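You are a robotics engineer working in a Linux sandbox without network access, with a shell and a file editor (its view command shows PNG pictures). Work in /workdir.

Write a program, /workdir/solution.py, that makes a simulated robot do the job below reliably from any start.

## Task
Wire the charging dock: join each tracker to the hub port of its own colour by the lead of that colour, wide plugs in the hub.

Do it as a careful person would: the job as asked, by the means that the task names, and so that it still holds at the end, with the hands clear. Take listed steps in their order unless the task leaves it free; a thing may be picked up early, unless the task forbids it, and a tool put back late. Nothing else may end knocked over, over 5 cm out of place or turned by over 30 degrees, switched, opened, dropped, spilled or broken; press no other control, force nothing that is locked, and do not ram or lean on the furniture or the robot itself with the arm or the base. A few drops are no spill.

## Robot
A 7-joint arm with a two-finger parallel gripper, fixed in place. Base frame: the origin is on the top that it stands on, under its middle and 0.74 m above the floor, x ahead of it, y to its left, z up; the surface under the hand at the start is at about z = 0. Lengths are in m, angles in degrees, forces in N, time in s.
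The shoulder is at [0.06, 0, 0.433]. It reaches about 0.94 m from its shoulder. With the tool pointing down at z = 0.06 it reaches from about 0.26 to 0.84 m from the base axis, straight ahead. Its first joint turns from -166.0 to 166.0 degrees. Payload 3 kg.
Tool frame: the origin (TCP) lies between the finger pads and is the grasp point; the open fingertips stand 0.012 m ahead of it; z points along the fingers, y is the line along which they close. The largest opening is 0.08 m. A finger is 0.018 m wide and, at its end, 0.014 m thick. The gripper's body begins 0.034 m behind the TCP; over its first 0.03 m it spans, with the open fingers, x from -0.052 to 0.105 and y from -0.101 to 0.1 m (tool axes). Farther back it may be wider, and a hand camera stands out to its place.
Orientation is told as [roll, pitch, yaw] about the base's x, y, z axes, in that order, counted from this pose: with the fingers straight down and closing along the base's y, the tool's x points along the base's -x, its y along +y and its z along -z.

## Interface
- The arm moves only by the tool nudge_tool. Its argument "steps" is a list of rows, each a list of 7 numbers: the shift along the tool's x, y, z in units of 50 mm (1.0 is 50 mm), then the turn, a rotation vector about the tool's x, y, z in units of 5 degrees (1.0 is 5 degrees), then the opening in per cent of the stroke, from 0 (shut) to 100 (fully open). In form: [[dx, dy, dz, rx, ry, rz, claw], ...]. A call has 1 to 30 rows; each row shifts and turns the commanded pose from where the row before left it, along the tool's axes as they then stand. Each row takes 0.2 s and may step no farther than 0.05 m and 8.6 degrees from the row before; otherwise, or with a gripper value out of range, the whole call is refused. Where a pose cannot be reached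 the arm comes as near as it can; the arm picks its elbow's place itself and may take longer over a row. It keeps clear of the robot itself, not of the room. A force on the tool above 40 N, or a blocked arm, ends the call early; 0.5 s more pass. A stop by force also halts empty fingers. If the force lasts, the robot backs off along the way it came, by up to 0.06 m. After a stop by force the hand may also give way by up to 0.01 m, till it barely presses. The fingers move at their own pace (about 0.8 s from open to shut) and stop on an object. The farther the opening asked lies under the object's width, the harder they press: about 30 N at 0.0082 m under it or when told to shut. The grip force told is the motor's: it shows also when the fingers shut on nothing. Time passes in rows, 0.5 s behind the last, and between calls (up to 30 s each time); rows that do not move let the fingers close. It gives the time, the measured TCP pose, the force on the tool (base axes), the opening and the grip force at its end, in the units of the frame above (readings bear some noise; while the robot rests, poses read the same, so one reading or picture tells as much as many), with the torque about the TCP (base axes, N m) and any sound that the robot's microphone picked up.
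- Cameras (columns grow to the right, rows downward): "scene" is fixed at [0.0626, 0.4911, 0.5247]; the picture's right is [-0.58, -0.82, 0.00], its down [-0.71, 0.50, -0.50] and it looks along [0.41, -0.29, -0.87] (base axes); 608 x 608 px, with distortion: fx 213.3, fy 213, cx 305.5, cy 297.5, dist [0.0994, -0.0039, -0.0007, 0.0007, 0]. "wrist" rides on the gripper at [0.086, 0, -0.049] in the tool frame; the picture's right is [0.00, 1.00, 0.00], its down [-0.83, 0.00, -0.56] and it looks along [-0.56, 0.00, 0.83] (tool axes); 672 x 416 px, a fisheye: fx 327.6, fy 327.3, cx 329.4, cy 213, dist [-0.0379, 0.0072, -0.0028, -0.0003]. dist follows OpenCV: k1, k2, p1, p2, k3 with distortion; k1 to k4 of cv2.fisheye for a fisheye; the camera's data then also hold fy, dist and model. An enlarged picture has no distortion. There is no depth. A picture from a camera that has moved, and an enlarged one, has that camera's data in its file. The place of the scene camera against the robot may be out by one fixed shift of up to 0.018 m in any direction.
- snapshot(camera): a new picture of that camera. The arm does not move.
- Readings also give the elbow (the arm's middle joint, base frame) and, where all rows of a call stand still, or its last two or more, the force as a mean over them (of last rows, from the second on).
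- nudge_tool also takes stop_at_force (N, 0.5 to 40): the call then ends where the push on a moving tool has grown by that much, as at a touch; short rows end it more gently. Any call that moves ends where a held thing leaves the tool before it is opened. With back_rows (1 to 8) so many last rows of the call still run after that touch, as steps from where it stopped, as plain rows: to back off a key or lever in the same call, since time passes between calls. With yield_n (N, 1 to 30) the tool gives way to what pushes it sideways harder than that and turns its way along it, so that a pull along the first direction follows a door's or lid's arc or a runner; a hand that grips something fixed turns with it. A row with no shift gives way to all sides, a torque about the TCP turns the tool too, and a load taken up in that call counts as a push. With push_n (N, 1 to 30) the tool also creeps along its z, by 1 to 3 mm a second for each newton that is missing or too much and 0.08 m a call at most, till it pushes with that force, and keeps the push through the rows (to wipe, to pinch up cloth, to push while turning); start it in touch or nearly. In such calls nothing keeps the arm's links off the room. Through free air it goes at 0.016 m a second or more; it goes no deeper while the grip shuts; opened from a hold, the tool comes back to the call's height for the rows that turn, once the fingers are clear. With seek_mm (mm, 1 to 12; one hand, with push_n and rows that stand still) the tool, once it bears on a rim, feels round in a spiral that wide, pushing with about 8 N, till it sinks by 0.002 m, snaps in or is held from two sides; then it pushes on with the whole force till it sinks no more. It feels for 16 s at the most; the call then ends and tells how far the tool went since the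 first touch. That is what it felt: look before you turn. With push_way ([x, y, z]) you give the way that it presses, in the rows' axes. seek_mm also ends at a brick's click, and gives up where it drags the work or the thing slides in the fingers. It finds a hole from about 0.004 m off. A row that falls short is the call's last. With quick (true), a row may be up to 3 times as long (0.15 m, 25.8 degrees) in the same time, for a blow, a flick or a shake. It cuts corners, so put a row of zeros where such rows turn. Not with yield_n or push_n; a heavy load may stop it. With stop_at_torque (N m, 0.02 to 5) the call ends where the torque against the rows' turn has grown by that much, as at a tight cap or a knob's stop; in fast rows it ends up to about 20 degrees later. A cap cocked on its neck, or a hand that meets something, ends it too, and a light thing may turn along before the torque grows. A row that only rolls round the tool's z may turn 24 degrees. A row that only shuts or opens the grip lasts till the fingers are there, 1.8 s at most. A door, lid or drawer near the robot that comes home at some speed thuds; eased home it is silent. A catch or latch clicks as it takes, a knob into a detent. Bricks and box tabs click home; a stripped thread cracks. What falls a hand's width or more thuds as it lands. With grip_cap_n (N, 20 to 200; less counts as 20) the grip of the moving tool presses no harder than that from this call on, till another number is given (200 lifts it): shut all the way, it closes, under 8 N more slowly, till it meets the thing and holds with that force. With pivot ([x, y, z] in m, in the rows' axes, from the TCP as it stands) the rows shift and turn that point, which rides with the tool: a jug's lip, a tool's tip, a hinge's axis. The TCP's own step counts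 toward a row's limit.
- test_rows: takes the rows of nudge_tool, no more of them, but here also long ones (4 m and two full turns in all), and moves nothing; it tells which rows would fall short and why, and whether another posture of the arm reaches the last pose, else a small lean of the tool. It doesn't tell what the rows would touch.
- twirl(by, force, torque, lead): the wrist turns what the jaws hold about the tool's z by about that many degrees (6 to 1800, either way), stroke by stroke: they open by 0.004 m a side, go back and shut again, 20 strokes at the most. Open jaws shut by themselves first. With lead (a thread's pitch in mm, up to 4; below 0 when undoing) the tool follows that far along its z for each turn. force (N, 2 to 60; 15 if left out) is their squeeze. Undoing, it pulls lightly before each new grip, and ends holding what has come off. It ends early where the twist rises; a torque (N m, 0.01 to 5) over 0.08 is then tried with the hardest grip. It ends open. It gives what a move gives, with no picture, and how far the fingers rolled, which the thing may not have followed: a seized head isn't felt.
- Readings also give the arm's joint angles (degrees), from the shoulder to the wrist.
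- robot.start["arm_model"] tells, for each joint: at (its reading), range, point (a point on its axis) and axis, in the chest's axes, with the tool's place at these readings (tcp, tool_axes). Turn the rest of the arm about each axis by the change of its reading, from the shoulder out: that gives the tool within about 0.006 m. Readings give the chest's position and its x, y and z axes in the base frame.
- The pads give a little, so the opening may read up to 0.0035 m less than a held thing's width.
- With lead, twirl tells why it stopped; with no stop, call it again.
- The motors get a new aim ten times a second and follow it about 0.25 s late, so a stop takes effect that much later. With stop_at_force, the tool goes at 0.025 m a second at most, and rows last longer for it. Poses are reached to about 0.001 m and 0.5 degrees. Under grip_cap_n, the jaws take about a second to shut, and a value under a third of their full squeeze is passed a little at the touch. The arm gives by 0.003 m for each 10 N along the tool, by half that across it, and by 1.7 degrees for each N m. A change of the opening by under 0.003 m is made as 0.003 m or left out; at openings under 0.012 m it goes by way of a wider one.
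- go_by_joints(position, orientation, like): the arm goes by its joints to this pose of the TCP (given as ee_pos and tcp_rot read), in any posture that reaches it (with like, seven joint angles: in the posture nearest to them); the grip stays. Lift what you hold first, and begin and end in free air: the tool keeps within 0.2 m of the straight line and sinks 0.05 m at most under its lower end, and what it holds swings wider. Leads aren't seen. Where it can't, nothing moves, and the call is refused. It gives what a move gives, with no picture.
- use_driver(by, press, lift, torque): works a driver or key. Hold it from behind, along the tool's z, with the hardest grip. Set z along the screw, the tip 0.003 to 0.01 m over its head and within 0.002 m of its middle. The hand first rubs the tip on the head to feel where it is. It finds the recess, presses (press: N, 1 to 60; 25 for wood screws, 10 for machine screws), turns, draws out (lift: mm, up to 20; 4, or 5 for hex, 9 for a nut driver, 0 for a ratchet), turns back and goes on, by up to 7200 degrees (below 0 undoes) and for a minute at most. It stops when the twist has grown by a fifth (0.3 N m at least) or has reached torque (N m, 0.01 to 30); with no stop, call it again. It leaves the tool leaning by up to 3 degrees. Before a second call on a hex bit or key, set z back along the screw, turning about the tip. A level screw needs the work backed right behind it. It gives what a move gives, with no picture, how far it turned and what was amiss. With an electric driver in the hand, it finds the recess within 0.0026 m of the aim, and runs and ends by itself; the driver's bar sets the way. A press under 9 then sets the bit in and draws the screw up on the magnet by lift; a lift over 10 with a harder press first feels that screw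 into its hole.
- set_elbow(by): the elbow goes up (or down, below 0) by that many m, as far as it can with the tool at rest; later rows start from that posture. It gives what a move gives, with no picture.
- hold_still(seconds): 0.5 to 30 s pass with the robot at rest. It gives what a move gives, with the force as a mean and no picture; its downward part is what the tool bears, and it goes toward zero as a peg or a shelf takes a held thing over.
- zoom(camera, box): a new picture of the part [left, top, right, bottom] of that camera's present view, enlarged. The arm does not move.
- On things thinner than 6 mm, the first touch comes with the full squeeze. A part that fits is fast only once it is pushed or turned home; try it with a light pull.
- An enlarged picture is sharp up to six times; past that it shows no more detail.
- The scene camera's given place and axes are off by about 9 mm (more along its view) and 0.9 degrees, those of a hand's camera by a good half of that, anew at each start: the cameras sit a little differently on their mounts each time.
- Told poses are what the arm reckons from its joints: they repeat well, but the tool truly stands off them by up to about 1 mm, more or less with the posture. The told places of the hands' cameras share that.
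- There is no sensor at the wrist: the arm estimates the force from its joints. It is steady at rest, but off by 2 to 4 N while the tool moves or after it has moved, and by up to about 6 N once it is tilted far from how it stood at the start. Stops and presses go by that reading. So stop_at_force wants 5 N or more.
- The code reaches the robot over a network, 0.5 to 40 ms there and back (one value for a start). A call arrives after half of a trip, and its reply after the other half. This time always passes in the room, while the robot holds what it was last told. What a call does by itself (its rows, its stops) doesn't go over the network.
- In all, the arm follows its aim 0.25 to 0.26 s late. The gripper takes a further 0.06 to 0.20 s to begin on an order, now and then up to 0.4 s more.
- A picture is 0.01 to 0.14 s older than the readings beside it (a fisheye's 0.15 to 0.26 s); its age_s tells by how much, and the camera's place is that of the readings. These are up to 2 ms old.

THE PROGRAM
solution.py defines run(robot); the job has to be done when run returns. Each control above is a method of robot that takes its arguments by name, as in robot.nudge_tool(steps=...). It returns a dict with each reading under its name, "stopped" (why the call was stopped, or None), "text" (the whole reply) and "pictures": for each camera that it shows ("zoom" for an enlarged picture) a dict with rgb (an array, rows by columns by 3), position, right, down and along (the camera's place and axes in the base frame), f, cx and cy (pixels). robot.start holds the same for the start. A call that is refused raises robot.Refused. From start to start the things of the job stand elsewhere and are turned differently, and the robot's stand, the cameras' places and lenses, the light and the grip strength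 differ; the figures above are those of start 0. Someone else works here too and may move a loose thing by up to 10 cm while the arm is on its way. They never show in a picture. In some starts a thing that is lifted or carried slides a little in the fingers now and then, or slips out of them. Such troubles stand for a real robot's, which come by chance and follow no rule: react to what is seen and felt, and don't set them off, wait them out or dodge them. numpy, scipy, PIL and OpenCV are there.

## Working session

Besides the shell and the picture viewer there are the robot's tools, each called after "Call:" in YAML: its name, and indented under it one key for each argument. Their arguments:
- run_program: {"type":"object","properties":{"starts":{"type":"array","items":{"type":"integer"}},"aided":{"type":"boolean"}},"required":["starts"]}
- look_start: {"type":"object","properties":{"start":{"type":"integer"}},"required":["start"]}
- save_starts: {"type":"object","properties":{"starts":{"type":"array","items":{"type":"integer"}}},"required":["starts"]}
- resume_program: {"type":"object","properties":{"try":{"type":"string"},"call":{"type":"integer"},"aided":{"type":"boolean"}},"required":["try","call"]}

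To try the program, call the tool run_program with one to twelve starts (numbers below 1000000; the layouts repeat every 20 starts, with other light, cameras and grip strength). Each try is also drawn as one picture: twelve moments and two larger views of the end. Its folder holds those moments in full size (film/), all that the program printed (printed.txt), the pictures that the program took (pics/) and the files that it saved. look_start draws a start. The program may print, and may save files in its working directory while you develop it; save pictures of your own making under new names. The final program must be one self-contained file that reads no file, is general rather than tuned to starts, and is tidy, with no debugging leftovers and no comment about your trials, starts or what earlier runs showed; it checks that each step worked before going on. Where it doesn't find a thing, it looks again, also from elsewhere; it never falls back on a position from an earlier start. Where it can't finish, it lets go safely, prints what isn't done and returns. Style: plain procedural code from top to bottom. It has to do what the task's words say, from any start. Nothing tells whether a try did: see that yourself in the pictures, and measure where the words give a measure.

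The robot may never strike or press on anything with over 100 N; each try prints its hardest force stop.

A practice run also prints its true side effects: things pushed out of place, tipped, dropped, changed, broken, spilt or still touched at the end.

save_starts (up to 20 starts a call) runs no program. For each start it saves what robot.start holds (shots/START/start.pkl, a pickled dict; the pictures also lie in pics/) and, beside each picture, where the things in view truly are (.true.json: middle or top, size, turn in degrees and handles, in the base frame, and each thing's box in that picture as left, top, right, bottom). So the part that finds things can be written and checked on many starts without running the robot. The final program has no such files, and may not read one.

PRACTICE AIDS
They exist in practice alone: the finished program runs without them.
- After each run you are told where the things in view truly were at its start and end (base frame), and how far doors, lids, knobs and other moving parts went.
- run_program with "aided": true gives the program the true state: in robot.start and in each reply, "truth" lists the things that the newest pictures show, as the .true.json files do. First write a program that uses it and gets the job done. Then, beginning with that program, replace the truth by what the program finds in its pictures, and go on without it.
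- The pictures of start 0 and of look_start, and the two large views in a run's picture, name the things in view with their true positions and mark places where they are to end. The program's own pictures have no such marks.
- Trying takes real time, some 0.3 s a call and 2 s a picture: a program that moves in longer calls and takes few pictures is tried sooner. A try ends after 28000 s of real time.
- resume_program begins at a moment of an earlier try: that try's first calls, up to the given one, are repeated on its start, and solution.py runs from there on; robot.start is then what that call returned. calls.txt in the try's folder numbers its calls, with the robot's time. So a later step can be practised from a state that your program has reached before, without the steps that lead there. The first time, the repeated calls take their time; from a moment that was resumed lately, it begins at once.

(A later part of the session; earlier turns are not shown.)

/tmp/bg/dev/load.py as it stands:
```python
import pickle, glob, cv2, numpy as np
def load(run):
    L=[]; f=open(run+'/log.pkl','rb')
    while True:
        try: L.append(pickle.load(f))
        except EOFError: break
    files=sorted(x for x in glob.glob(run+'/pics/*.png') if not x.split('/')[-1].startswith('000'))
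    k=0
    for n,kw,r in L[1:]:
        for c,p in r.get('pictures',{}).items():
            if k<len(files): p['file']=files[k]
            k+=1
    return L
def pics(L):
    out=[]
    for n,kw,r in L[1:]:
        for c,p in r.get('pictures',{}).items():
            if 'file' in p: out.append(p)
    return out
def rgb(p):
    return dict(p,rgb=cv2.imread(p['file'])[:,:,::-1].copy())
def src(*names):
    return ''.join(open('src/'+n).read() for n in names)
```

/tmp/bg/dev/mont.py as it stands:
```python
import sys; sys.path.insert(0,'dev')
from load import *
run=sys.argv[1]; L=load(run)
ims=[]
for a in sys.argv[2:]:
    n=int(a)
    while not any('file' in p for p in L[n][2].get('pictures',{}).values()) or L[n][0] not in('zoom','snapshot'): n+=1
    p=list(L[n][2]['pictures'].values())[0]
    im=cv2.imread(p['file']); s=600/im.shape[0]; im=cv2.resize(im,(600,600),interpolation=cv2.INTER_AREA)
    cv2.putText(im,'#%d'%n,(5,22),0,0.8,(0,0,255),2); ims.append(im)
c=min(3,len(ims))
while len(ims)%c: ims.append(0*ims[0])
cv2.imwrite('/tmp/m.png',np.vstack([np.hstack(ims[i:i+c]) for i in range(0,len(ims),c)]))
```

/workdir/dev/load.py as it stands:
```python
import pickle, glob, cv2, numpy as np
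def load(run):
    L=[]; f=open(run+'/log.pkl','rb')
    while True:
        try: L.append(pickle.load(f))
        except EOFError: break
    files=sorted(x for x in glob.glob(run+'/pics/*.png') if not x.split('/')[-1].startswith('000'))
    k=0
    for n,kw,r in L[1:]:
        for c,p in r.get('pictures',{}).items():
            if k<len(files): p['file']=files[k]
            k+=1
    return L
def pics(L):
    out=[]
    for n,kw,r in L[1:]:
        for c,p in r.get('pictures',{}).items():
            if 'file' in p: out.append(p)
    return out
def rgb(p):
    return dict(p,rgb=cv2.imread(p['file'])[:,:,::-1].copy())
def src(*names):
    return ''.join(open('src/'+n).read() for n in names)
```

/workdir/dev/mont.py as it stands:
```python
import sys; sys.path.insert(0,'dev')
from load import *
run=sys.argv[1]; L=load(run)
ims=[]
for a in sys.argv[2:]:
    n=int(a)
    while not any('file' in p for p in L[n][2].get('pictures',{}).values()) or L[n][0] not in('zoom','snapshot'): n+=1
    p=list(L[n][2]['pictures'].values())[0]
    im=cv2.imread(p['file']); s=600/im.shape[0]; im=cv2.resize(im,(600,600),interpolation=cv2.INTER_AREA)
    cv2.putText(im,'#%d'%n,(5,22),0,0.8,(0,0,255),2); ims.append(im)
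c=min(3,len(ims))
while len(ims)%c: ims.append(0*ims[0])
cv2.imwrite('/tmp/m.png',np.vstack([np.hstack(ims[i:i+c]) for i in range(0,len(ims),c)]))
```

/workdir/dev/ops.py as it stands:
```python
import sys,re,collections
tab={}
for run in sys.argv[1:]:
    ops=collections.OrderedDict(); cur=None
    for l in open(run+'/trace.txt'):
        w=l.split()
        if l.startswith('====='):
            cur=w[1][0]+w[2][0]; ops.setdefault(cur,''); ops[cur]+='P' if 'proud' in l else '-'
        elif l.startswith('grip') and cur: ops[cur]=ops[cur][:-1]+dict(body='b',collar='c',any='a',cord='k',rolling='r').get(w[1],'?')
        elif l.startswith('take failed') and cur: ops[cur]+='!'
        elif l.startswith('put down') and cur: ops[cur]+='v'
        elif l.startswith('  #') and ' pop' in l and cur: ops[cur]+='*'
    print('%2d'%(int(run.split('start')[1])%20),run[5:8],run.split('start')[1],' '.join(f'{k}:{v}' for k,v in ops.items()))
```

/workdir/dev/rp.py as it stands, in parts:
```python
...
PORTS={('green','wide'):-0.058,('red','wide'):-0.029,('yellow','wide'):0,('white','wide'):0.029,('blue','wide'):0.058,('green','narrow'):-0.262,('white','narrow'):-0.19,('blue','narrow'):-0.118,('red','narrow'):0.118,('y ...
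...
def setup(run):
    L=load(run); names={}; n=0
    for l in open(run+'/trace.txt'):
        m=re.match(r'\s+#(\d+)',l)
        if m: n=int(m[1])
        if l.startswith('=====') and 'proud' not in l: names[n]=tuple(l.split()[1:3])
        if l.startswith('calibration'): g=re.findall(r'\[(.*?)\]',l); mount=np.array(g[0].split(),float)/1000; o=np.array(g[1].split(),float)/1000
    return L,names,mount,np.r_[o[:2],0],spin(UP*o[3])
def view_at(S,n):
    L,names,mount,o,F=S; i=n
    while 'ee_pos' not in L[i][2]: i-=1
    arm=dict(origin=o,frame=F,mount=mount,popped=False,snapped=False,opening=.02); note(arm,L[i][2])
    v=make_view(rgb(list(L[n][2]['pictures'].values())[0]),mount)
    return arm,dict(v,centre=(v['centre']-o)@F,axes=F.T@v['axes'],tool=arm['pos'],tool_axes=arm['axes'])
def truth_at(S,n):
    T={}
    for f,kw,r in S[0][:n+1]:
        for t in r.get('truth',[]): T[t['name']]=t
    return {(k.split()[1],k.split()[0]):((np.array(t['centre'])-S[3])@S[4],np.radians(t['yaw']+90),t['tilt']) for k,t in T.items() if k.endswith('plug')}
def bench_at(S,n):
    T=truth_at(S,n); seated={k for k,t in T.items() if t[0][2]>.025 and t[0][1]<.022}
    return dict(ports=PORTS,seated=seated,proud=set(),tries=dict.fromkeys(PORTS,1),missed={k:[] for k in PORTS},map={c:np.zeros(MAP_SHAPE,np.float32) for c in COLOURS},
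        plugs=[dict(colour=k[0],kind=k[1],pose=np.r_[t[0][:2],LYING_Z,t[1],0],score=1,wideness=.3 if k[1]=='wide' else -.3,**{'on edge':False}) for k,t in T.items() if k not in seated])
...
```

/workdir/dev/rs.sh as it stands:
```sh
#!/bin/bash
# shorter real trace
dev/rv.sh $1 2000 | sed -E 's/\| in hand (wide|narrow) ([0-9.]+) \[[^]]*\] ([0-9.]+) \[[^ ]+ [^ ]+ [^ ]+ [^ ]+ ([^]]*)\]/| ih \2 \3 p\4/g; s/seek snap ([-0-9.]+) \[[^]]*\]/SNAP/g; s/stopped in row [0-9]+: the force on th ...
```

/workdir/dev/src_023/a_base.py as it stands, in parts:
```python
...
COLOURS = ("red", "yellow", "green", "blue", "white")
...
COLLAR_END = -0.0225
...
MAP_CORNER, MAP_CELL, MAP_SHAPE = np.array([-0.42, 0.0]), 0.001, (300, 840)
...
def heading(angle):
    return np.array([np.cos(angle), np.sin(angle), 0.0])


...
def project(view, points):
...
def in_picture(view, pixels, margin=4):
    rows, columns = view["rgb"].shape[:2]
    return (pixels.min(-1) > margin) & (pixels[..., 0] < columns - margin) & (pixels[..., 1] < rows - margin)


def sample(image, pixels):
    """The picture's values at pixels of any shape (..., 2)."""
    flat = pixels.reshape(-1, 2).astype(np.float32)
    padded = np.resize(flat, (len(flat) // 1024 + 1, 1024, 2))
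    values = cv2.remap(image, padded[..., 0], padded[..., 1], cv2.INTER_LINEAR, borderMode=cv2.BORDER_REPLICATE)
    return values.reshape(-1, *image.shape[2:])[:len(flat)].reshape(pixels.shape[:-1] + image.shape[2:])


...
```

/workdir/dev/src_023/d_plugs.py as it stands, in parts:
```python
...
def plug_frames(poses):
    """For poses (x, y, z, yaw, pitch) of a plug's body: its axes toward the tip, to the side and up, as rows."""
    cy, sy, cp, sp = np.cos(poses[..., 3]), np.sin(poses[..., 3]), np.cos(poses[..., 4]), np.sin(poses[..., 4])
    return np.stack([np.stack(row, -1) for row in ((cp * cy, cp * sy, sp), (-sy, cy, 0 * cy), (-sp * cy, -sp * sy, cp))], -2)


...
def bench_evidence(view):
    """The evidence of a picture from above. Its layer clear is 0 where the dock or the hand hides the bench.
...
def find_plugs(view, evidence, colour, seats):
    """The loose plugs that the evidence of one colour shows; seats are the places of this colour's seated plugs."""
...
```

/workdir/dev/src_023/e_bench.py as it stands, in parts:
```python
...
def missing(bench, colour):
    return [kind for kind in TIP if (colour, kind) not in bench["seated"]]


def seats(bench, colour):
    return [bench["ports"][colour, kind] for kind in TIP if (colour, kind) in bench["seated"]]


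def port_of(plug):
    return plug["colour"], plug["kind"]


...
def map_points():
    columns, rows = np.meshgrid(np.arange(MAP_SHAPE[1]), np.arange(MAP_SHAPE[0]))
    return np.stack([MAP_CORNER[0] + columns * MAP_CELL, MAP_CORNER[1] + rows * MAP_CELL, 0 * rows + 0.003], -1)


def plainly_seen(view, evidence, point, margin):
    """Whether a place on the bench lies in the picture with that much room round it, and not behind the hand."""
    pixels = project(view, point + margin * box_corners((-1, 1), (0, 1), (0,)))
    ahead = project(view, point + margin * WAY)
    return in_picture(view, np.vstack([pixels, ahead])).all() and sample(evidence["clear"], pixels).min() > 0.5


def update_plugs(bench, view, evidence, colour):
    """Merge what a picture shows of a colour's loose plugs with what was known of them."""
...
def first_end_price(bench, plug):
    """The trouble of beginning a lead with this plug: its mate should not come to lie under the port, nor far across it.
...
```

```bash
cd /workdir; python3 dev/ops.py runs/022_* runs/023_*; cat dev/rv.sh; dev/rs.sh runs/023_start122 260
```

```text
 0 022 100 gn:b gw:b yw:b yn:b bw:b bn:kvb rn:b rw:c ww:kvc wn:----b
 2 022 102 gn:b gw:b rw:c!kvc rn:bavbvb!bvb*a!k!bvbvavb!k!c!k!b! yw:c yn:k!av*r bw:b bn:b ww:c wn:b
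 7 022 107 gn:b gw:b yn:b yw:b bw:kvb bn:b rn:b rw:c ww:c wn:b
 9 022 109 gn:b-k*vb gw:b yn:b yw:b bw:kvb bn:a!b!b!kvb rn:b rw:c ww:c wn:kvb!b!kvb!b
14 022 114 gn:b gw:b yw:b yn:avr!kvbk!kv bw:b bn:b rn:av*c!b!bvbvavbvbvbvbvrvbvavr rw:c ww:c wn:kvb
15 022 115 gn:b gw:b yw:bP yn:b bw:b bn:bvb rn:c rw:c ww:c!cP wn:b
16 022 116 gn:b gw:b yw:b yn:b bw:avb!cvb!cvb!kvcvc!cvcvcvcvcvcvcvcvcv bn:b rn:b rw:c ww:c wn:b!kvbvb
17 022 117 gn:b gw:b yn:b yw:b bw:b bn:b rn:r!kvc rw:c ww:kvkvkvc wn:a!a!b
18 022 118 gn:bP gw:bPPP* yw:b yn:avr rw:c rn:bPPP* bw:b bn:b ww:c wn:bPPP*
 0 023 120 gn:bP gw:b yn:b yw:b bw:bc bn:kva*!b rn:b rw:c ww:c wn:bbvb
 2 023 122 gn:bP gw:b yw:bvb yn:b rw:c rn:b wn:bb!b ww:kvkvc bw:c!*avc bn:avbvk!avavavavavavavavavavavavavavavavav
 8 023 128 gn:b gw:b yw:bvc yn:b rn:c!c rw:c bw:b bn:b ww:kvc wn:-kv------k!-----a!-k!kvkv
10 023 130 gn:bb gw:b yn:b yw:b bw:c bn:c rn:b rw:c ww:c!*avc wn:b
11 023 131 gn:b gw:b yw:bvc yn:b bw:b bn:b rn:b rw:c ww:-kvc wn:b
13 023 133 gn:b gw:b yn:b yw:b rn:b rw:c bw:b bn:b wn:b ww:kvc
14 023 134 gn:b gw:b yw:bvb yn:b bw:b bn:b rn:kvb rw:c ww:c wn:kvb
15 023 135 gn:bP gw:bPPP yw:b yn:b bw:b bn:b rn:c rw:c wn:b ww:k!c
16 023 136 gn:b gw:b yw:b yn:b bw:avbvcvb bn:b rn:b rw:c ww:c wn:b!bvc
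18 023 138 gn:b gw:b yw:b yn:avr rw:c rn:b bw:bvc bn:b ww:c wn:b
#!/bin/bash
# compact real trace, one line per op
awk '/^  #/{ if ($2 ~ /^[0-9]/) t=$2; n=$1; if ($0 ~ /pop/) printf "| POP%s ", n; if ($0 ~ /limit|left the/) printf "| STOP%s ", n; next} /^=====/{printf "\n%s t%d %s ", n, t, substr($0,7); next} /^survey/{printf "| survey "; next} /^{/{next} {printf "| %s ", $0}' $1/trace.txt | sed 's/  */ /g; s/ False//; s/step \[-\?0. -\?0.\] //; s/out \[-\?0. -\?0.\] //; s/ refused 0//; s/run-in 0 //; s/roll 0 //; s/turn 0 //; s/\[ /[/g; s/ \]/]/g' | cut -c1-${2:-420}; echo

#22 t28 green narrow 0.97 [-74.2 92.3] -35 -0.52 | grip body at 0 tilt 25 open 18 price 0.05 | ih 0.77 0.87 p239.5 | SNAP | s 0.77 -1.8 -19.4 
#36 t53 green wide 0.93 [-40.5 53.9] 52 0.49 | grip body at 0 tilt 14 roll -8 open 22 price 0.24 | ih 0.78 0.85 p-93.6 | seek 9.9 [0.0006, -0.0004, -0.0012] | press False False 0.015 [1.0, 0.5, -0.1] | short 8.5 | ih 0.87 0.95 p-90.4 | seek 3.0 [0.0009, -0.006
#62 t118 yellow wide 0.95 [165.1 37.7] -9 0.41 | grip body at 0 tilt 14 open 22 price 0.00 | put down [250. 60.] 0 
#73 t135 yellow narrow 0.9 [106.1 46.8] -9 -0.37 | grip body at 0 tilt 14 open 18 price 0.00 | ih 0.82 0.77 p-47.1 | press False True 0.0116 [-0.7, 14.8, -1.5] | s 0.8 0.8 10.3 
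#89 t158 yellow wide 0.92 [248.7 62.4] 11 0.48 | grip body at 0 tilt 14 open 22 price 0.00 | ih 0.86 0.88 p4.9 | press True True 0.0152 [-1.5, 14.1, 0.7] | s 0.81 0.2 0.2 
#105 t182 red wide 0.98 [136.1 166.8] 0 0.42 | grip collar at -23 tilt 7 open 12 run-in -1 price 0.50 | ih 0.86 0.85 p-13.9 | ih 0.64 0.68 p176.6 | press True True 0.0048 [-1.9, 25.8, -0.4] | s 0.8 -1.3 -1.4 
#122 t206 red narrow 0.94 [43.3 146.5] 117 -0.47 | grip body at 0 tilt 14 open 18 price 0.00 | ih 0.83 0.77 p-31.3 | press False True 0.0116 [-1.1, 16.2, -2.3] | short 1.1 | press True False 0.0042 [0.5, -1.2, 1.9] | s 0.71 -0.7 5.3 
#140 t238 white narrow 0.94 [-289. 101.6] 2 -0.38 | grip body at 0 tilt 25 open 18 price 0.27 | ih 0.97 0.97 p-83.1 | press False True 0.0116 [-3.9, 16.5, -6.2] | s 0.97 -0.7 0.4 
#156 t262 white wide 0.96 [-221.3 79.6] -44 0.35 | grip cord at -84 tilt 7 turn 32 open 12 out [35. 49.] price 4.63 | arch 0.97 [0. -0. 3.] | put down [-260. 120.] -52 
#173 t290 white wide 0.97 [-182.2 117.3] -20 0.32 | grip cord at -20 tilt 7 turn 13 open 12 out [18. 57.] price 3.67 | arch 0.96 [0. 0. 1.] | put down [-50. 100.] 34 
#188 t316 white wide 0.81 [-52.1 106.7] 34 0.3 | grip collar at -23 tilt 7 open 12 run-in -2 price 0.63 | ih 1.02 1.01 p-70.9 | press True True 0.0046 [-2.6, 25.9, 0.5] | s 0.97 -0.9 -0.2 
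#205 t341 blue wide 0.73 [-132.4 84.7] 2 0.15 | grip collar at -23 tilt 7 open 22 run-in 36 out [-2. 53.] price 2.94 | take failed 0.2 0.0048 | POP#214 | STOP#214 
#215 t357 blue wide 0.93 [-130.1 100.9] 7 0.48 | grip any at 0 tilt 7 open 22 price 3.14 | put down [-110. 60.] 0 | s 0.8 0. -208.1 | s 0.04 -3.7 14.1 | s 0.89 0.3 89.4 | s 0.75 -1.2 -2.1 | s 0.72 -0.5 79.3 | s 0.79 0.1 -2.4 | s 0.66 -1.1 6. | s 0.7 0.7 123.1 
#238 t395 green narrow proud | press True 0.0048 [0.0, 35.2, -1.0] | s 0.77 -1.4 -17. 
#251 t410 blue wide 0.98 [-110.4 56.6] 0 0.45 | grip collar at -23 tilt 7 open 12 run-in -2 price 1.44 | ih 0.9 0.9 p-44.7 | ih 0.65 0.69 p138. | press True True 0.0046 [-1.7, 26.8, 0.5] | s 0.73 -0.2 -2.7 
#268 t436 white narrow 0.95 [-156.6 48.4] -18 -0.5 | grip body at -3 tilt 25 open 18 run-in 14 price 1.98 | take failed 3.1 
#274 t447 white narrow 0.92 [-157.6 47.5] -17 -0.36 | grip body at -2 tilt 35 open 18 run-in 14 price 3.75 | ih 0.99 0.9 p44.1 | press False True 0.0116 [-0.4, 15.3, -2.3] | short 1.1 | press True True 0.004 [0.6, 31.4, 1.1] | s 0.94 -1.5 -9.7 
#294 t473 blue narrow 0.88 [-206.4 52.9] -65 -0.33 | grip any at 20 tilt 7 roll 11 open 18 price 3.70 | put down [-110. 60.] -34 
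#305 t491 blue narrow 0.9 [-119.4 53.5] -23 -0.28 | grip body at 0 tilt 25 open 18 price 0.05 | ih 0.56 0.89 p-317. | put down [-95. 170.] -34 
#320 t511 blue narrow 0.57 [-91.9 239.6] 177 True -0.45 | grip cord at -68 tilt 7 turn 27 open 12 out [7. -60.] price 4.47 refused 2 | arch 0.01 [0. -0. 1.] | take failed 4.8 
#330 t531 blue narrow 0.73 [-148.8 201.6] -40 True -0.61 | grip any at 10 tilt 7 open 15 price 3.26 refused 2 | put down [-35. 170.] -17 
#345 t549 blue narrow 0.7 [-54.5 187.7] -46 True -0.32 | grip any at 0 tilt 7 open 15 price 3.27 refused 2 | put down [-5. 145.] 0 
#360 t567 blue narrow 0.71 [-31.8 167.7] -55 True -0.4 | grip any at 10 tilt 7 open 15 price 4.61 refused 1 | put down [-5. 145.] 0 
#374 t587 blue narrow 0.74 [-29.2 164.] -48 True -0.48 | grip any at 10 tilt 7 open 15 price 3.34 refused 2 | put down [-110. 170.] -52 
#387 t604 blue narrow 0.73 [-112. 166.2] -12 True 0.1 | grip any at 10 tilt 30 open 15 out [2. 9.] price 4.13 refused 2 | put down [-20. 170.] -17 
#401 t622 blue narrow 0.71 [-37.2 178.3] -51 True -0.13 | grip any at 10 tilt 7 turn -15 open 21 price 4.72 refused 1 | put down [-20. 145.] 0 
#415 t642 blue narrow 0.74 [-42.9 165.5] -41 True -0.13 | grip any at 0 tilt 7 open 15 price 3.83 refused 2 | put down [-5. 145.] 0 
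#430 t661 blue narrow 0.75 [-31.8 163.] -49 True -0.28 | grip any at 20 tilt 7 turn 14 open 21 price 3.81 refused 2 | put down [-5. 145.] 0 
#445 t681 blue narrow 0.74 [-27.6 161.1] -50 True -0.27 | grip any at 10 tilt 30 turn 15 open 21 price 3.75 refused 2 | put down [-65. 100.] -17 
#460 t699 blue narrow 0.68 [-68.8 124.9] -23 True -0.17 | grip any at -12 tilt 7 turn 14 open 21 out [13. 31.] price 5.55 | put down [-20. 170.] -17 
#474 t719 blue narrow 0.78 [-52.6 144.9] -39 True -0.29 | grip any at 0 tilt 7 turn 14 open 21 out [9. 11.] price 3.86 refused 2 | put down [-5. 145.] 0 
#488 t737 blue narrow 0.8 [-26. 151.6] -22 True -0.29 | grip any at -12 tilt 7 turn -14 open 21 price 4.24 refused 2 | put down [-65. 100.] -17 
#501 t754 blue narrow 0.64 [-67.5 114.9] -40 True -0.19 | grip any at 0 tilt 30 open 15 price 5.36 | put down [-20. 145.] 0 
#512 t770 blue narrow 0.79 [-31. 147.1] -10 True -0.3 | grip any at 0 tilt 7 turn -14 open 21 price 3.37 refused 2 | put down [10. 170.] 0 
#525 t786 blue narrow 0.81 [-8.8 164.1] -8 True -0.28 | grip any at 20 tilt 7 open 15 price 3.56 refused 2 | put down [-65. 100.] -17 
#538 t802 blue narrow 0.72 [-64.4 107.5] -20 True -0.24 | grip any at 0 tilt 7 open 15 out [8. 22.] price 7.17 refused 2 | put down [-20. 145.] 0 
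#552 t820 blue narrow 0.83 [-24.5 146.7] -11 True -0.31 | grip any at 10 tilt 30 turn -14 open 21 price 4.02 refused 1 | put down [10. 170.] 0 | s 0.67 -1.1 27.5 | s 0.69 0.6 118.6 | s 0.84 -1.4 4.3 | s 0.92 0.6 72.4 | s 0.75 -1.2 -11.2 | s 0.67 -0.8 10.9 | s 
```

```bash
cd /workdir; dev/rs.sh runs/023_start128 260
```

```text
#22 t29 green narrow 0.97 [36.8 37.2] 3 -0.49 | grip body at 0 tilt 25 open 18 price 0.05 | ih 0.93 0.95 p-27.3 | press True True 0.0116 [-1.6, 14.3, -4.9] | s 0.67 -0.6 -33.7 | survey 
#45 t64 green wide 0.98 [-46.7 71.9] 48 0.53 | grip body at 0 tilt 25 roll -4 open 22 price 0.17 | ih 0.84 0.93 p-64.2 | SNAP | s 0.82 -1.8 -1.3 
#59 t90 yellow wide 0.88 [6.8 113.8] -6 0.34 | grip body at -3 tilt 14 turn -10 open 26 run-in 34 out [3. 33.] price 2.69 | ih 0.2 0.48 p-100.3 | put down [40. 60.] 0 | STOP#71 
#76 t114 yellow wide 0.88 [41.7 88.7] -3 0.36 | grip collar at -23 tilt 7 open 12 run-in -2 price 0.50 | ih 0.91 0.91 p26.6 | ih 0.54 0.62 p96.7 | press True True 0.0048 [-3.4, 29.2, -0.2] | s 0.61 -0.2 -0.7 
#92 t135 yellow narrow 0.85 [-56.1 109.7] -42 -0.36 | grip body at 0 tilt 14 open 18 price 0.00 | ih 0.81 0.82 p28.2 | press False True 0.0116 [0.6, 16.4, -1.8] | short 1.8 | press True True 0.0044 [-1.4, 29.1, 1.0] | s 0.54 0.9 33.1 
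#113 t167 red narrow 0.9 [127.3 136.4] 37 -0.31 | grip collar at -23 tilt 7 open 12 run-in -2 out [-14. 19.] price 0.50 | take failed 7.4 
#119 t178 red narrow 0.9 [127.4 136.5] 37 -0.31 | grip collar at -24 tilt 7 turn 8 open 15 run-in -2 out [-14. 19.] price 2.78 | ih 0.54 0.63 p-220.9 | ih 0.9 0.92 p4. | press True True 0.0048 [-2.8, 26.2, 1.8] | s 0.57 -1.7 21.6 
#136 t203 red wide 0.95 [194.2 125.4] 51 0.55 | grip collar at -23 tilt 7 open 12 run-in -2 price 0.50 | ih 0.92 0.91 p-13. | press True True 0.0052 [-4.7, 30.3, 0.7] | s 0.62 -1. 2.1 
#154 t231 blue wide 0.88 [-119.3 107.6] -16 0.33 | grip body at 0 tilt 25 turn -10 open 26 price 0.44 | ih 0.95 0.96 p-8.4 | press False True 0.0152 [-3.2, 19.2, 0.1] | short 2.0 | press True False 0.004 [-0.5, -0.1, 0.9] | s 0.66 -0.8 19.3 
#175 t265 blue narrow 0.93 [-220.2 103.9] -68 -0.46 | grip body at 0 tilt 25 open 18 price 0.05 | STOP#178 | ih 0.87 0.94 p-33.5 | press True True 0.0116 [-2.7, 15.2, -0.3] | s 0.5 -1.1 18.9 
#192 t292 white wide 0.74 [-227.4 63.2] 21 0.39 | grip cord at -20 tilt 7 open 12 out [-22. 56.] price 3.67 | arch 0.93 [-0. 0. 1.] | put down [-215. 170.] 0 
#207 t316 white wide 0.79 [-207.3 164.3] 12 0.25 | grip collar at -23 tilt 7 open 12 run-in -1 price 0.50 | ih 1.02 1.06 p-25.5 | ih 0.82 0.86 p-98.7 | press True True 0.0048 [-3.2, 28.5, 0.1] | s 0.97 -1.6 -0.1 | s 0.64 -1.9 -65. | s 0.53 0.5 -15.3 | s 0.73 -
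#232 t357 white narrow 0.79 [-205.4 81.] -61 True -0.28 
#234 t360 white narrow 0.79 [-205.4 80.9] -61 True -0.29 | grip cord at -152 tilt 7 turn -27 open 12 price 5.75 | arch 0.63 [0. 0. 3.] | put down [-155. 60.] -52 
#252 t389 white narrow 0.49 [-14. 49.] 168 0.06 
#254 t394 white narrow 0.0 [40.8 49.4] -180 0.0 
#260 t402 white narrow 0.57 [12.6 40.1] 173 -0.16 
#262 t407 white narrow 0.0 [40.6 49.5] -180 0.0 
#268 t416 white narrow 0.62 [13.1 40.5] 173 -0.3 
#274 t424 white narrow 0.53 [-12.8 51.1] 155 -0.12 
#280 t433 white narrow 0.55 [33.1 97.2] 17 True -0.1 | grip cord at -36 tilt 20 turn 4 open 12 out [-14. 58.] price 4.07 | arch 0.83 [-1. -3. 9.] | take failed 0.8 0.0024 
#295 t456 white narrow 0.49 [9.3 41.3] 175 0.12 
#301 t465 white narrow 0.54 [-18.6 20.] -1 True 0.04 
#303 t469 white narrow 0.0 [40.9 49.3] -180 0.0 
#307 t475 white narrow 0.52 [-46.2 34.1] -180 0.04 
#309 t479 white narrow 0.0 [40.9 49.4] -180 0.0 
#315 t487 white narrow 0.55 [-46.4 34.4] -179 0.06 | grip any at 20 tilt 30 turn 165 open 24 out [0. 9.] price 26.33 refused 1 | take failed 20.6 
#321 t497 white narrow 0.0 [29.7 132.1] -180 0.0 
#323 t501 white narrow 0.62 [-155.6 106.5] -61 -0.16 | grip cord at -28 tilt 7 open 12 out [53. 29.] price 8.51 | arch 0.89 [0. 0. 3.] | take failed 5.1 0.0 
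#333 t518 white narrow 0.6 [-156.9 106.7] -60 -0.12 | grip cord at -84 tilt 7 turn 13 open 12 out [51. 31.] price 7.74 | arch 0.95 [0. 0. 3.] | put down [-170. 60.] -52 
#350 t546 white narrow 0.76 [-183.4 112.6] -74 -0.24 | grip cord at -32 tilt 7 turn 27 open 18 out [57. 18.] price 5.45 | arch 0.91 [-0. -0. 5.] | put down [-155. 60.] -34 | s 0.7 -0.2 -70.9 | s 0.63 -0.2 40.7 | s 0.76 -1.1 41.8 | s 0.87 -0.8 -52.5 | s 0.75 -0
```

```bash
cd /workdir; python3 dev/mont.py runs/023_start128 232 252 323 333 350 254; grep -n "test_rows" runs/023_start122/trace.txt | sed -n '30,44p' | cut -c1-420
```

```text
422:  #312 test_rows every row is in reach
433:  #321 test_rows every row is in reach
447:  #331 test_rows would fall short: row 5 (row 5: the arm would meet the robot's body; short by 0.007 m and 0.0 degrees; no clear posture reaches the last pose from here; it does with the tool turned by [-11.0, -11.0, 0.0] degrees about the base axes)
448:  #332 test_rows would fall short: row 5 (row 5: the arm would meet the robot's body; short by 0.007 m and 0.0 degrees; no clear posture reaches the last pose from here; it does with the tool turned by [-11.0, -11.0, 0.0] degrees about the base axes)
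449:  #333 test_rows every row is in reach
454:  #337 test_rows every row is in reach
465:  #346 test_rows would fall short: row 5 (row 5: the arm would meet the robot's body; short by 0.007 m and 0.0 degrees; no clear posture reaches the last pose from here; it does with the tool turned by [-11.0, -11.0, 0.0] degrees about the base axes)
466:  #347 test_rows would fall short: row 5 (row 5: the arm would meet the robot's body; short by 0.007 m and 0.0 degrees; no clear posture reaches the last pose from here; it does with the tool turned by [-11.0, -11.0, 0.0] degrees about the base axes)
467:  #348 test_rows every row is in reach
472:  #352 test_rows every row is in reach
483:  #361 test_rows would fall short: row 6 (row 6: the arm would meet the robot's body; short by 0.009 m and 0.0 degrees; no clear posture reaches the last pose from here; it does with the tool turned by [-11.0, -11.0, 0.0] degrees about the base axes)
484:  #362 test_rows every row is in reach
489:  #366 test_rows every row is in reach
500:  #375 test_rows would fall short: row 6 (row 6: the arm would meet the robot's body; short by 0.009 m and 0.0 degrees; no clear posture reaches the last pose from here; it does with the tool turned by [-11.0, -11.0, 0.0] degrees about the base axes)
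501:  #376 test_rows would fall short: row 5 (row 5: the arm would meet the robot's body; short by 0.009 m and 0.0 degrees; no clear posture reaches the last pose from here; it does with the tool turned by [-11.0, -11.0, 0.0] degrees about the base axes)
```

View /tmp/m.png

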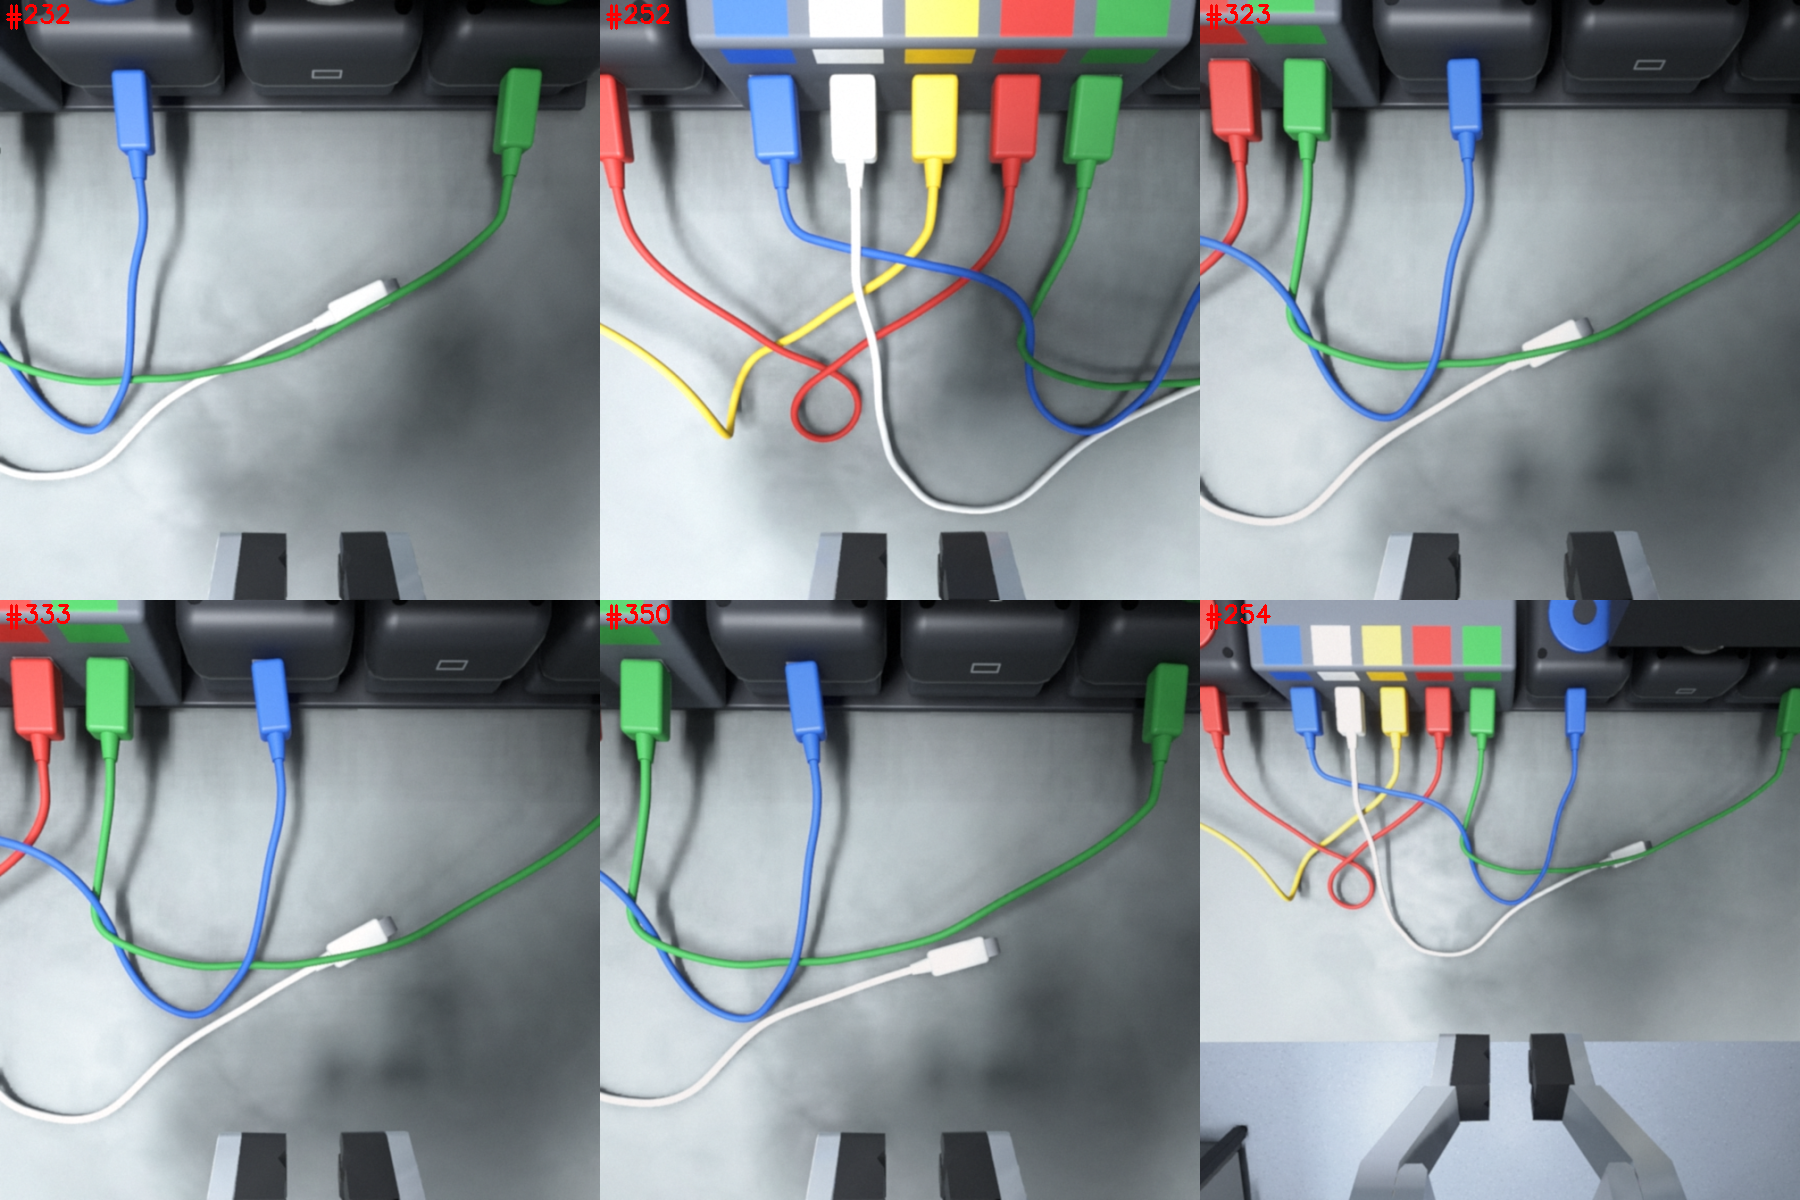

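```bash
cd /workdir; cat > dev/mp.py <<'EOF'
"""Rebuild the bench (maps and plugs) from a real run's pictures up to a call: used by small tests."""
import sys; ARGS=sys.argv[1:]; sys.argv=sys.argv[:1]
exec(open('dev/rp.py').read().split("if __name__")[0])
def downs(S,upto):
    L=S[0]; out=[]
    for n,(f,kw,r) in enumerate(L[:upto+1]):
        if f=='zoom' and kw['camera']=='wrist' and kw['box'][2]-kw['box'][0] in (320,330,380,400) and n>12: out.append(n)
    return out
def rebuild(run,upto,first=None):
    S=setup(run)
    ns=[]
    for l in open(run+'/trace.txt'):
        m=re.match(r'\s+#(\d+) zoom',l)
        if m: ns.append(int(m[1]))
        if l.startswith('survey'): break
    bench=dict(ports=PORTS,seated=set(),proud=set(),tries=dict.fromkeys(PORTS,0),missed={k:[] for k in PORTS},map={c:np.zeros(MAP_SHAPE,np.float32) for c in COLOURS},plugs=[],moved=None,waiting=None,curl=1)
    for n in [n for n in downs(S,upto) if n>=ns[-3]]:
        try: bench['seated']=bench_at(S,n)['seated']
        except Exception: pass
        bench['plugs']=[p for p in bench['plugs'] if port_of(p) not in bench['seated']]
        arm,view=view_at(S,n); ev=bench_evidence(view); px=project(view,map_points()); seen=in_picture(view,px)&(sample(ev['clear'],px)>.9)
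        for c in COLOURS:
            bench['map'][c][seen]=sample(ev['cords'][c],px[seen])>.55
            if missing(bench,c): update_plugs(bench,view,ev,c)
    return S,bench
EOF
cat > /tmp/t2.py <<'EOF'
exec(open('dev/mp.py').read())
for run,c in ((135,'yellow'),(136,'yellow'),(138,'yellow'),(122,'white'),(133,'white'),(135,'white')):
    run='runs/023_start%d'%run; S=setup(run); n=min(k for k,v in S[1].items() if v[0]==c)
    S,b=rebuild(run,n-1)
    for p in b['plugs']:
        if p['colour']==c:
            near = np.linalg.norm(map_points()[::2, ::2] - p["pose"][:3], axis=-1) < 0.018
            print(run,c,p['kind'],(p['pose'][:2]*1000).round(),round(p['score'],2),p['on edge'],'price %.2f'%first_end_price(b,p),{k:round(l[::2,::2][near].sum()/40,2) for k,l in b['map'].items() if k!=c})
EOF
time python3 /tmp/t2.py
```

```text
runs/023_start135 yellow wide [140.  36.] 0.7 False price 3.56 {'red': 0.0, 'green': 0.0, 'blue': 0.0, 'white': 0.0}
runs/023_start135 yellow narrow [82. 20.] 0.64 True price 3.88 {'red': 0.0, 'green': 0.0, 'blue': 0.0, 'white': 0.0}
runs/023_start136 yellow wide [135.  28.] 0.7 False price 3.57 {'red': 0.0, 'green': 0.0, 'blue': 0.0, 'white': 0.0}
runs/023_start136 yellow narrow [75. 37.] 0.7 True price 3.78 {'red': 0.0, 'green': 0.0, 'blue': 0.0, 'white': 0.0}
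runs/023_start138 yellow wide [126.  37.] 0.7 False price 3.59 {'red': 0.0, 'green': 0.0, 'blue': 0.0, 'white': 0.0}
runs/023_start138 yellow narrow [71. 65.] 0.75 True price 3.67 {'red': 0.0, 'green': 0.0, 'blue': 0.0, 'white': 0.02}
runs/023_start122 white wide [-19.  19.] 0.54 False price 3.72 {'red': 0.05, 'yellow': 3.68, 'green': 0.0, 'blue': 0.0}
runs/023_start122 white narrow [-290.  102.] 0.7 False price 0.00 {'red': 0.0, 'yellow': 0.0, 'green': 0.0, 'blue': 0.0}
runs/023_start133 white wide [-24.  36.] 0.5 True price 4.02 {'red': 1.02, 'yellow': 0.0, 'green': 0.0, 'blue': 0.0}
runs/023_start133 white narrow [-265.  132.] 0.67 False price 0.00 {'red': 0.0, 'yellow': 0.0, 'green': 0.0, 'blue': 0.0}
runs/023_start135 white wide [-229.  107.] 0.54 True price 3.73 {'red': 0.0, 'yellow': 0.0, 'green': 0.72, 'blue': 0.0}
runs/023_start135 white narrow [-280.  131.] 0.7 False price 2.68 {'red': 0.0, 'yellow': 0.0, 'green': 0.0, 'blue': 0.0}
real	2m3.148s
user	2m2.832s
sys	0m0.813s
```

```bash
cd /workdir; cat > dev/gh.py <<'EOF'
exec(open('dev/mp.py').read())
out=[]
for run in ARGS[1:]:
    S=setup(run)
    for n in downs(S,len(S[0])):
        T=truth_at(S,n); b=bench_at(S,n)
        if not missing(b,'white'): continue
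        arm,view=view_at(S,n)
        if not 0.19<view['centre'][2]<0.29 or n<16: continue
        ev=bench_evidence(view)
        for p in find_plugs(view,ev,'white',seats(b,'white')):
            if not (plainly_seen(view,ev,p['pose'][:3],0.012) and abs(p["pose"][0]) < 0.40 and p["pose"][1] < 0.29): continue
            d=min([np.linalg.norm(t[0][:2]-p['pose'][:2]) for k,t in T.items() if k[0]=='white']+[1])
            fr=plug_frames(p['pose']); body=np.array([(a,c,0.004) for a in np.linspace(-.009,.009,7) for c in (-.002,0,.002)])@fr+p['pose'][:3]
            li=sample(ev['light'],project(view,body))*0.2
            sc=view['focal']/view['centre'][2]
            soft=cv2.GaussianBlur(ev['cords']['white'],(0,0),0.001*sc)
            fans=[]
            for rev in (0,np.pi):
                best=0
                for k in np.linspace(-30,30,9):
                  for t0 in (-.2,0,.2):
                    s=np.arange(0.002,0.03,0.003); ang=p['pose'][3]+rev+np.pi+t0+k*s
                    pts=p['pose'][:3]+COLLAR_END*heading(p['pose'][3]+rev)+np.cumsum(0.003*np.c_[np.cos(ang),np.sin(ang),0*ang],0)
                    best=max(best,sample(soft,project(view,pts)).mean())
                fans.append(best)
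            L=ev['light']*0.2
            out.append((run,n,d,p['score'],p['on edge'],*(p['pose'][:2]*1000),np.percentile(li,70),np.percentile(L[::4,::4],50),np.percentile(L[::4,::4],90),np.percentile(L[::4,::4],99.5),*fans))
pickle.dump(out,open(ARGS[0],'wb'))
EOF
(python3 dev/gh.py /tmp/gh1.pkl runs/023_start12* runs/023_start130 runs/023_start131 runs/022_start100 runs/022_start109 & python3 dev/gh.py /tmp/gh2.pkl runs/023_start13[3-8] runs/022_start117 runs/022_start107; wait) 2>&1 | tail
```

```text
(no output)
```

```bash
cd /workdir; cat > /tmp/g.py <<'EOF'
import pickle,numpy as np
import cv2
R=pickle.load(open('/tmp/gh1.pkl','rb'))+pickle.load(open('/tmp/gh2.pkl','rb'))
A=np.array([r[2:] for r in R],float); d,sc,edge,x,y,li,p50,p90,p995,fan,fanr=A.T
true=d<0.014; ghost=d>0.03
print(len(R),true.sum(),ghost.sum())
im=np.full((1000,1500,3),255,np.uint8)
def plot(ox,oy,u,ur,v,vr,name):
    cv2.rectangle(im,(ox+20,oy+20),(ox+480,oy+480),(0,0,0),1); cv2.putText(im,name+' %s %s'%(ur,vr),(ox+25,oy+15),0,0.5,(0,0,0),1)
    for k in range(1,10):
        cv2.line(im,(ox+20+46*k,oy+20),(ox+20+46*k,oy+480),(225,225,225)); cv2.line(im,(ox+20,oy+20+46*k),(ox+480,oy+20+46*k),(225,225,225))
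    for a,b,t,g in zip(u,v,true,ghost):
        cv2.circle(im,(int(ox+20+460*(a-ur[0])/(ur[1]-ur[0])),int(oy+480-460*(b-vr[0])/(vr[1]-vr[0]))),2,(0,160,0) if t else (0,0,255) if g else (255,0,0),-1)
plot(0,0,sc,(0.4,1),fan,(0,1),'score/fan')
plot(500,0,sc,(0.4,1),li-p995,(-.8,.2),'score/li-p995')
plot(1000,0,sc,(0.4,1),li-p90,(-.5,.5),'score/li-p90')
plot(0,500,fan,(0,1),li-p995,(-.8,.2),'fan/li-p995')
plot(500,500,sc,(0.4,1),li,(4.6,5.6),'score/li')
plot(1000,500,x,(-400,400),y,(0,300),'xy')
cv2.imwrite('/tmp/m.png',im)
EOF
python3 /tmp/g.py
```

```text
1342 547 773
```

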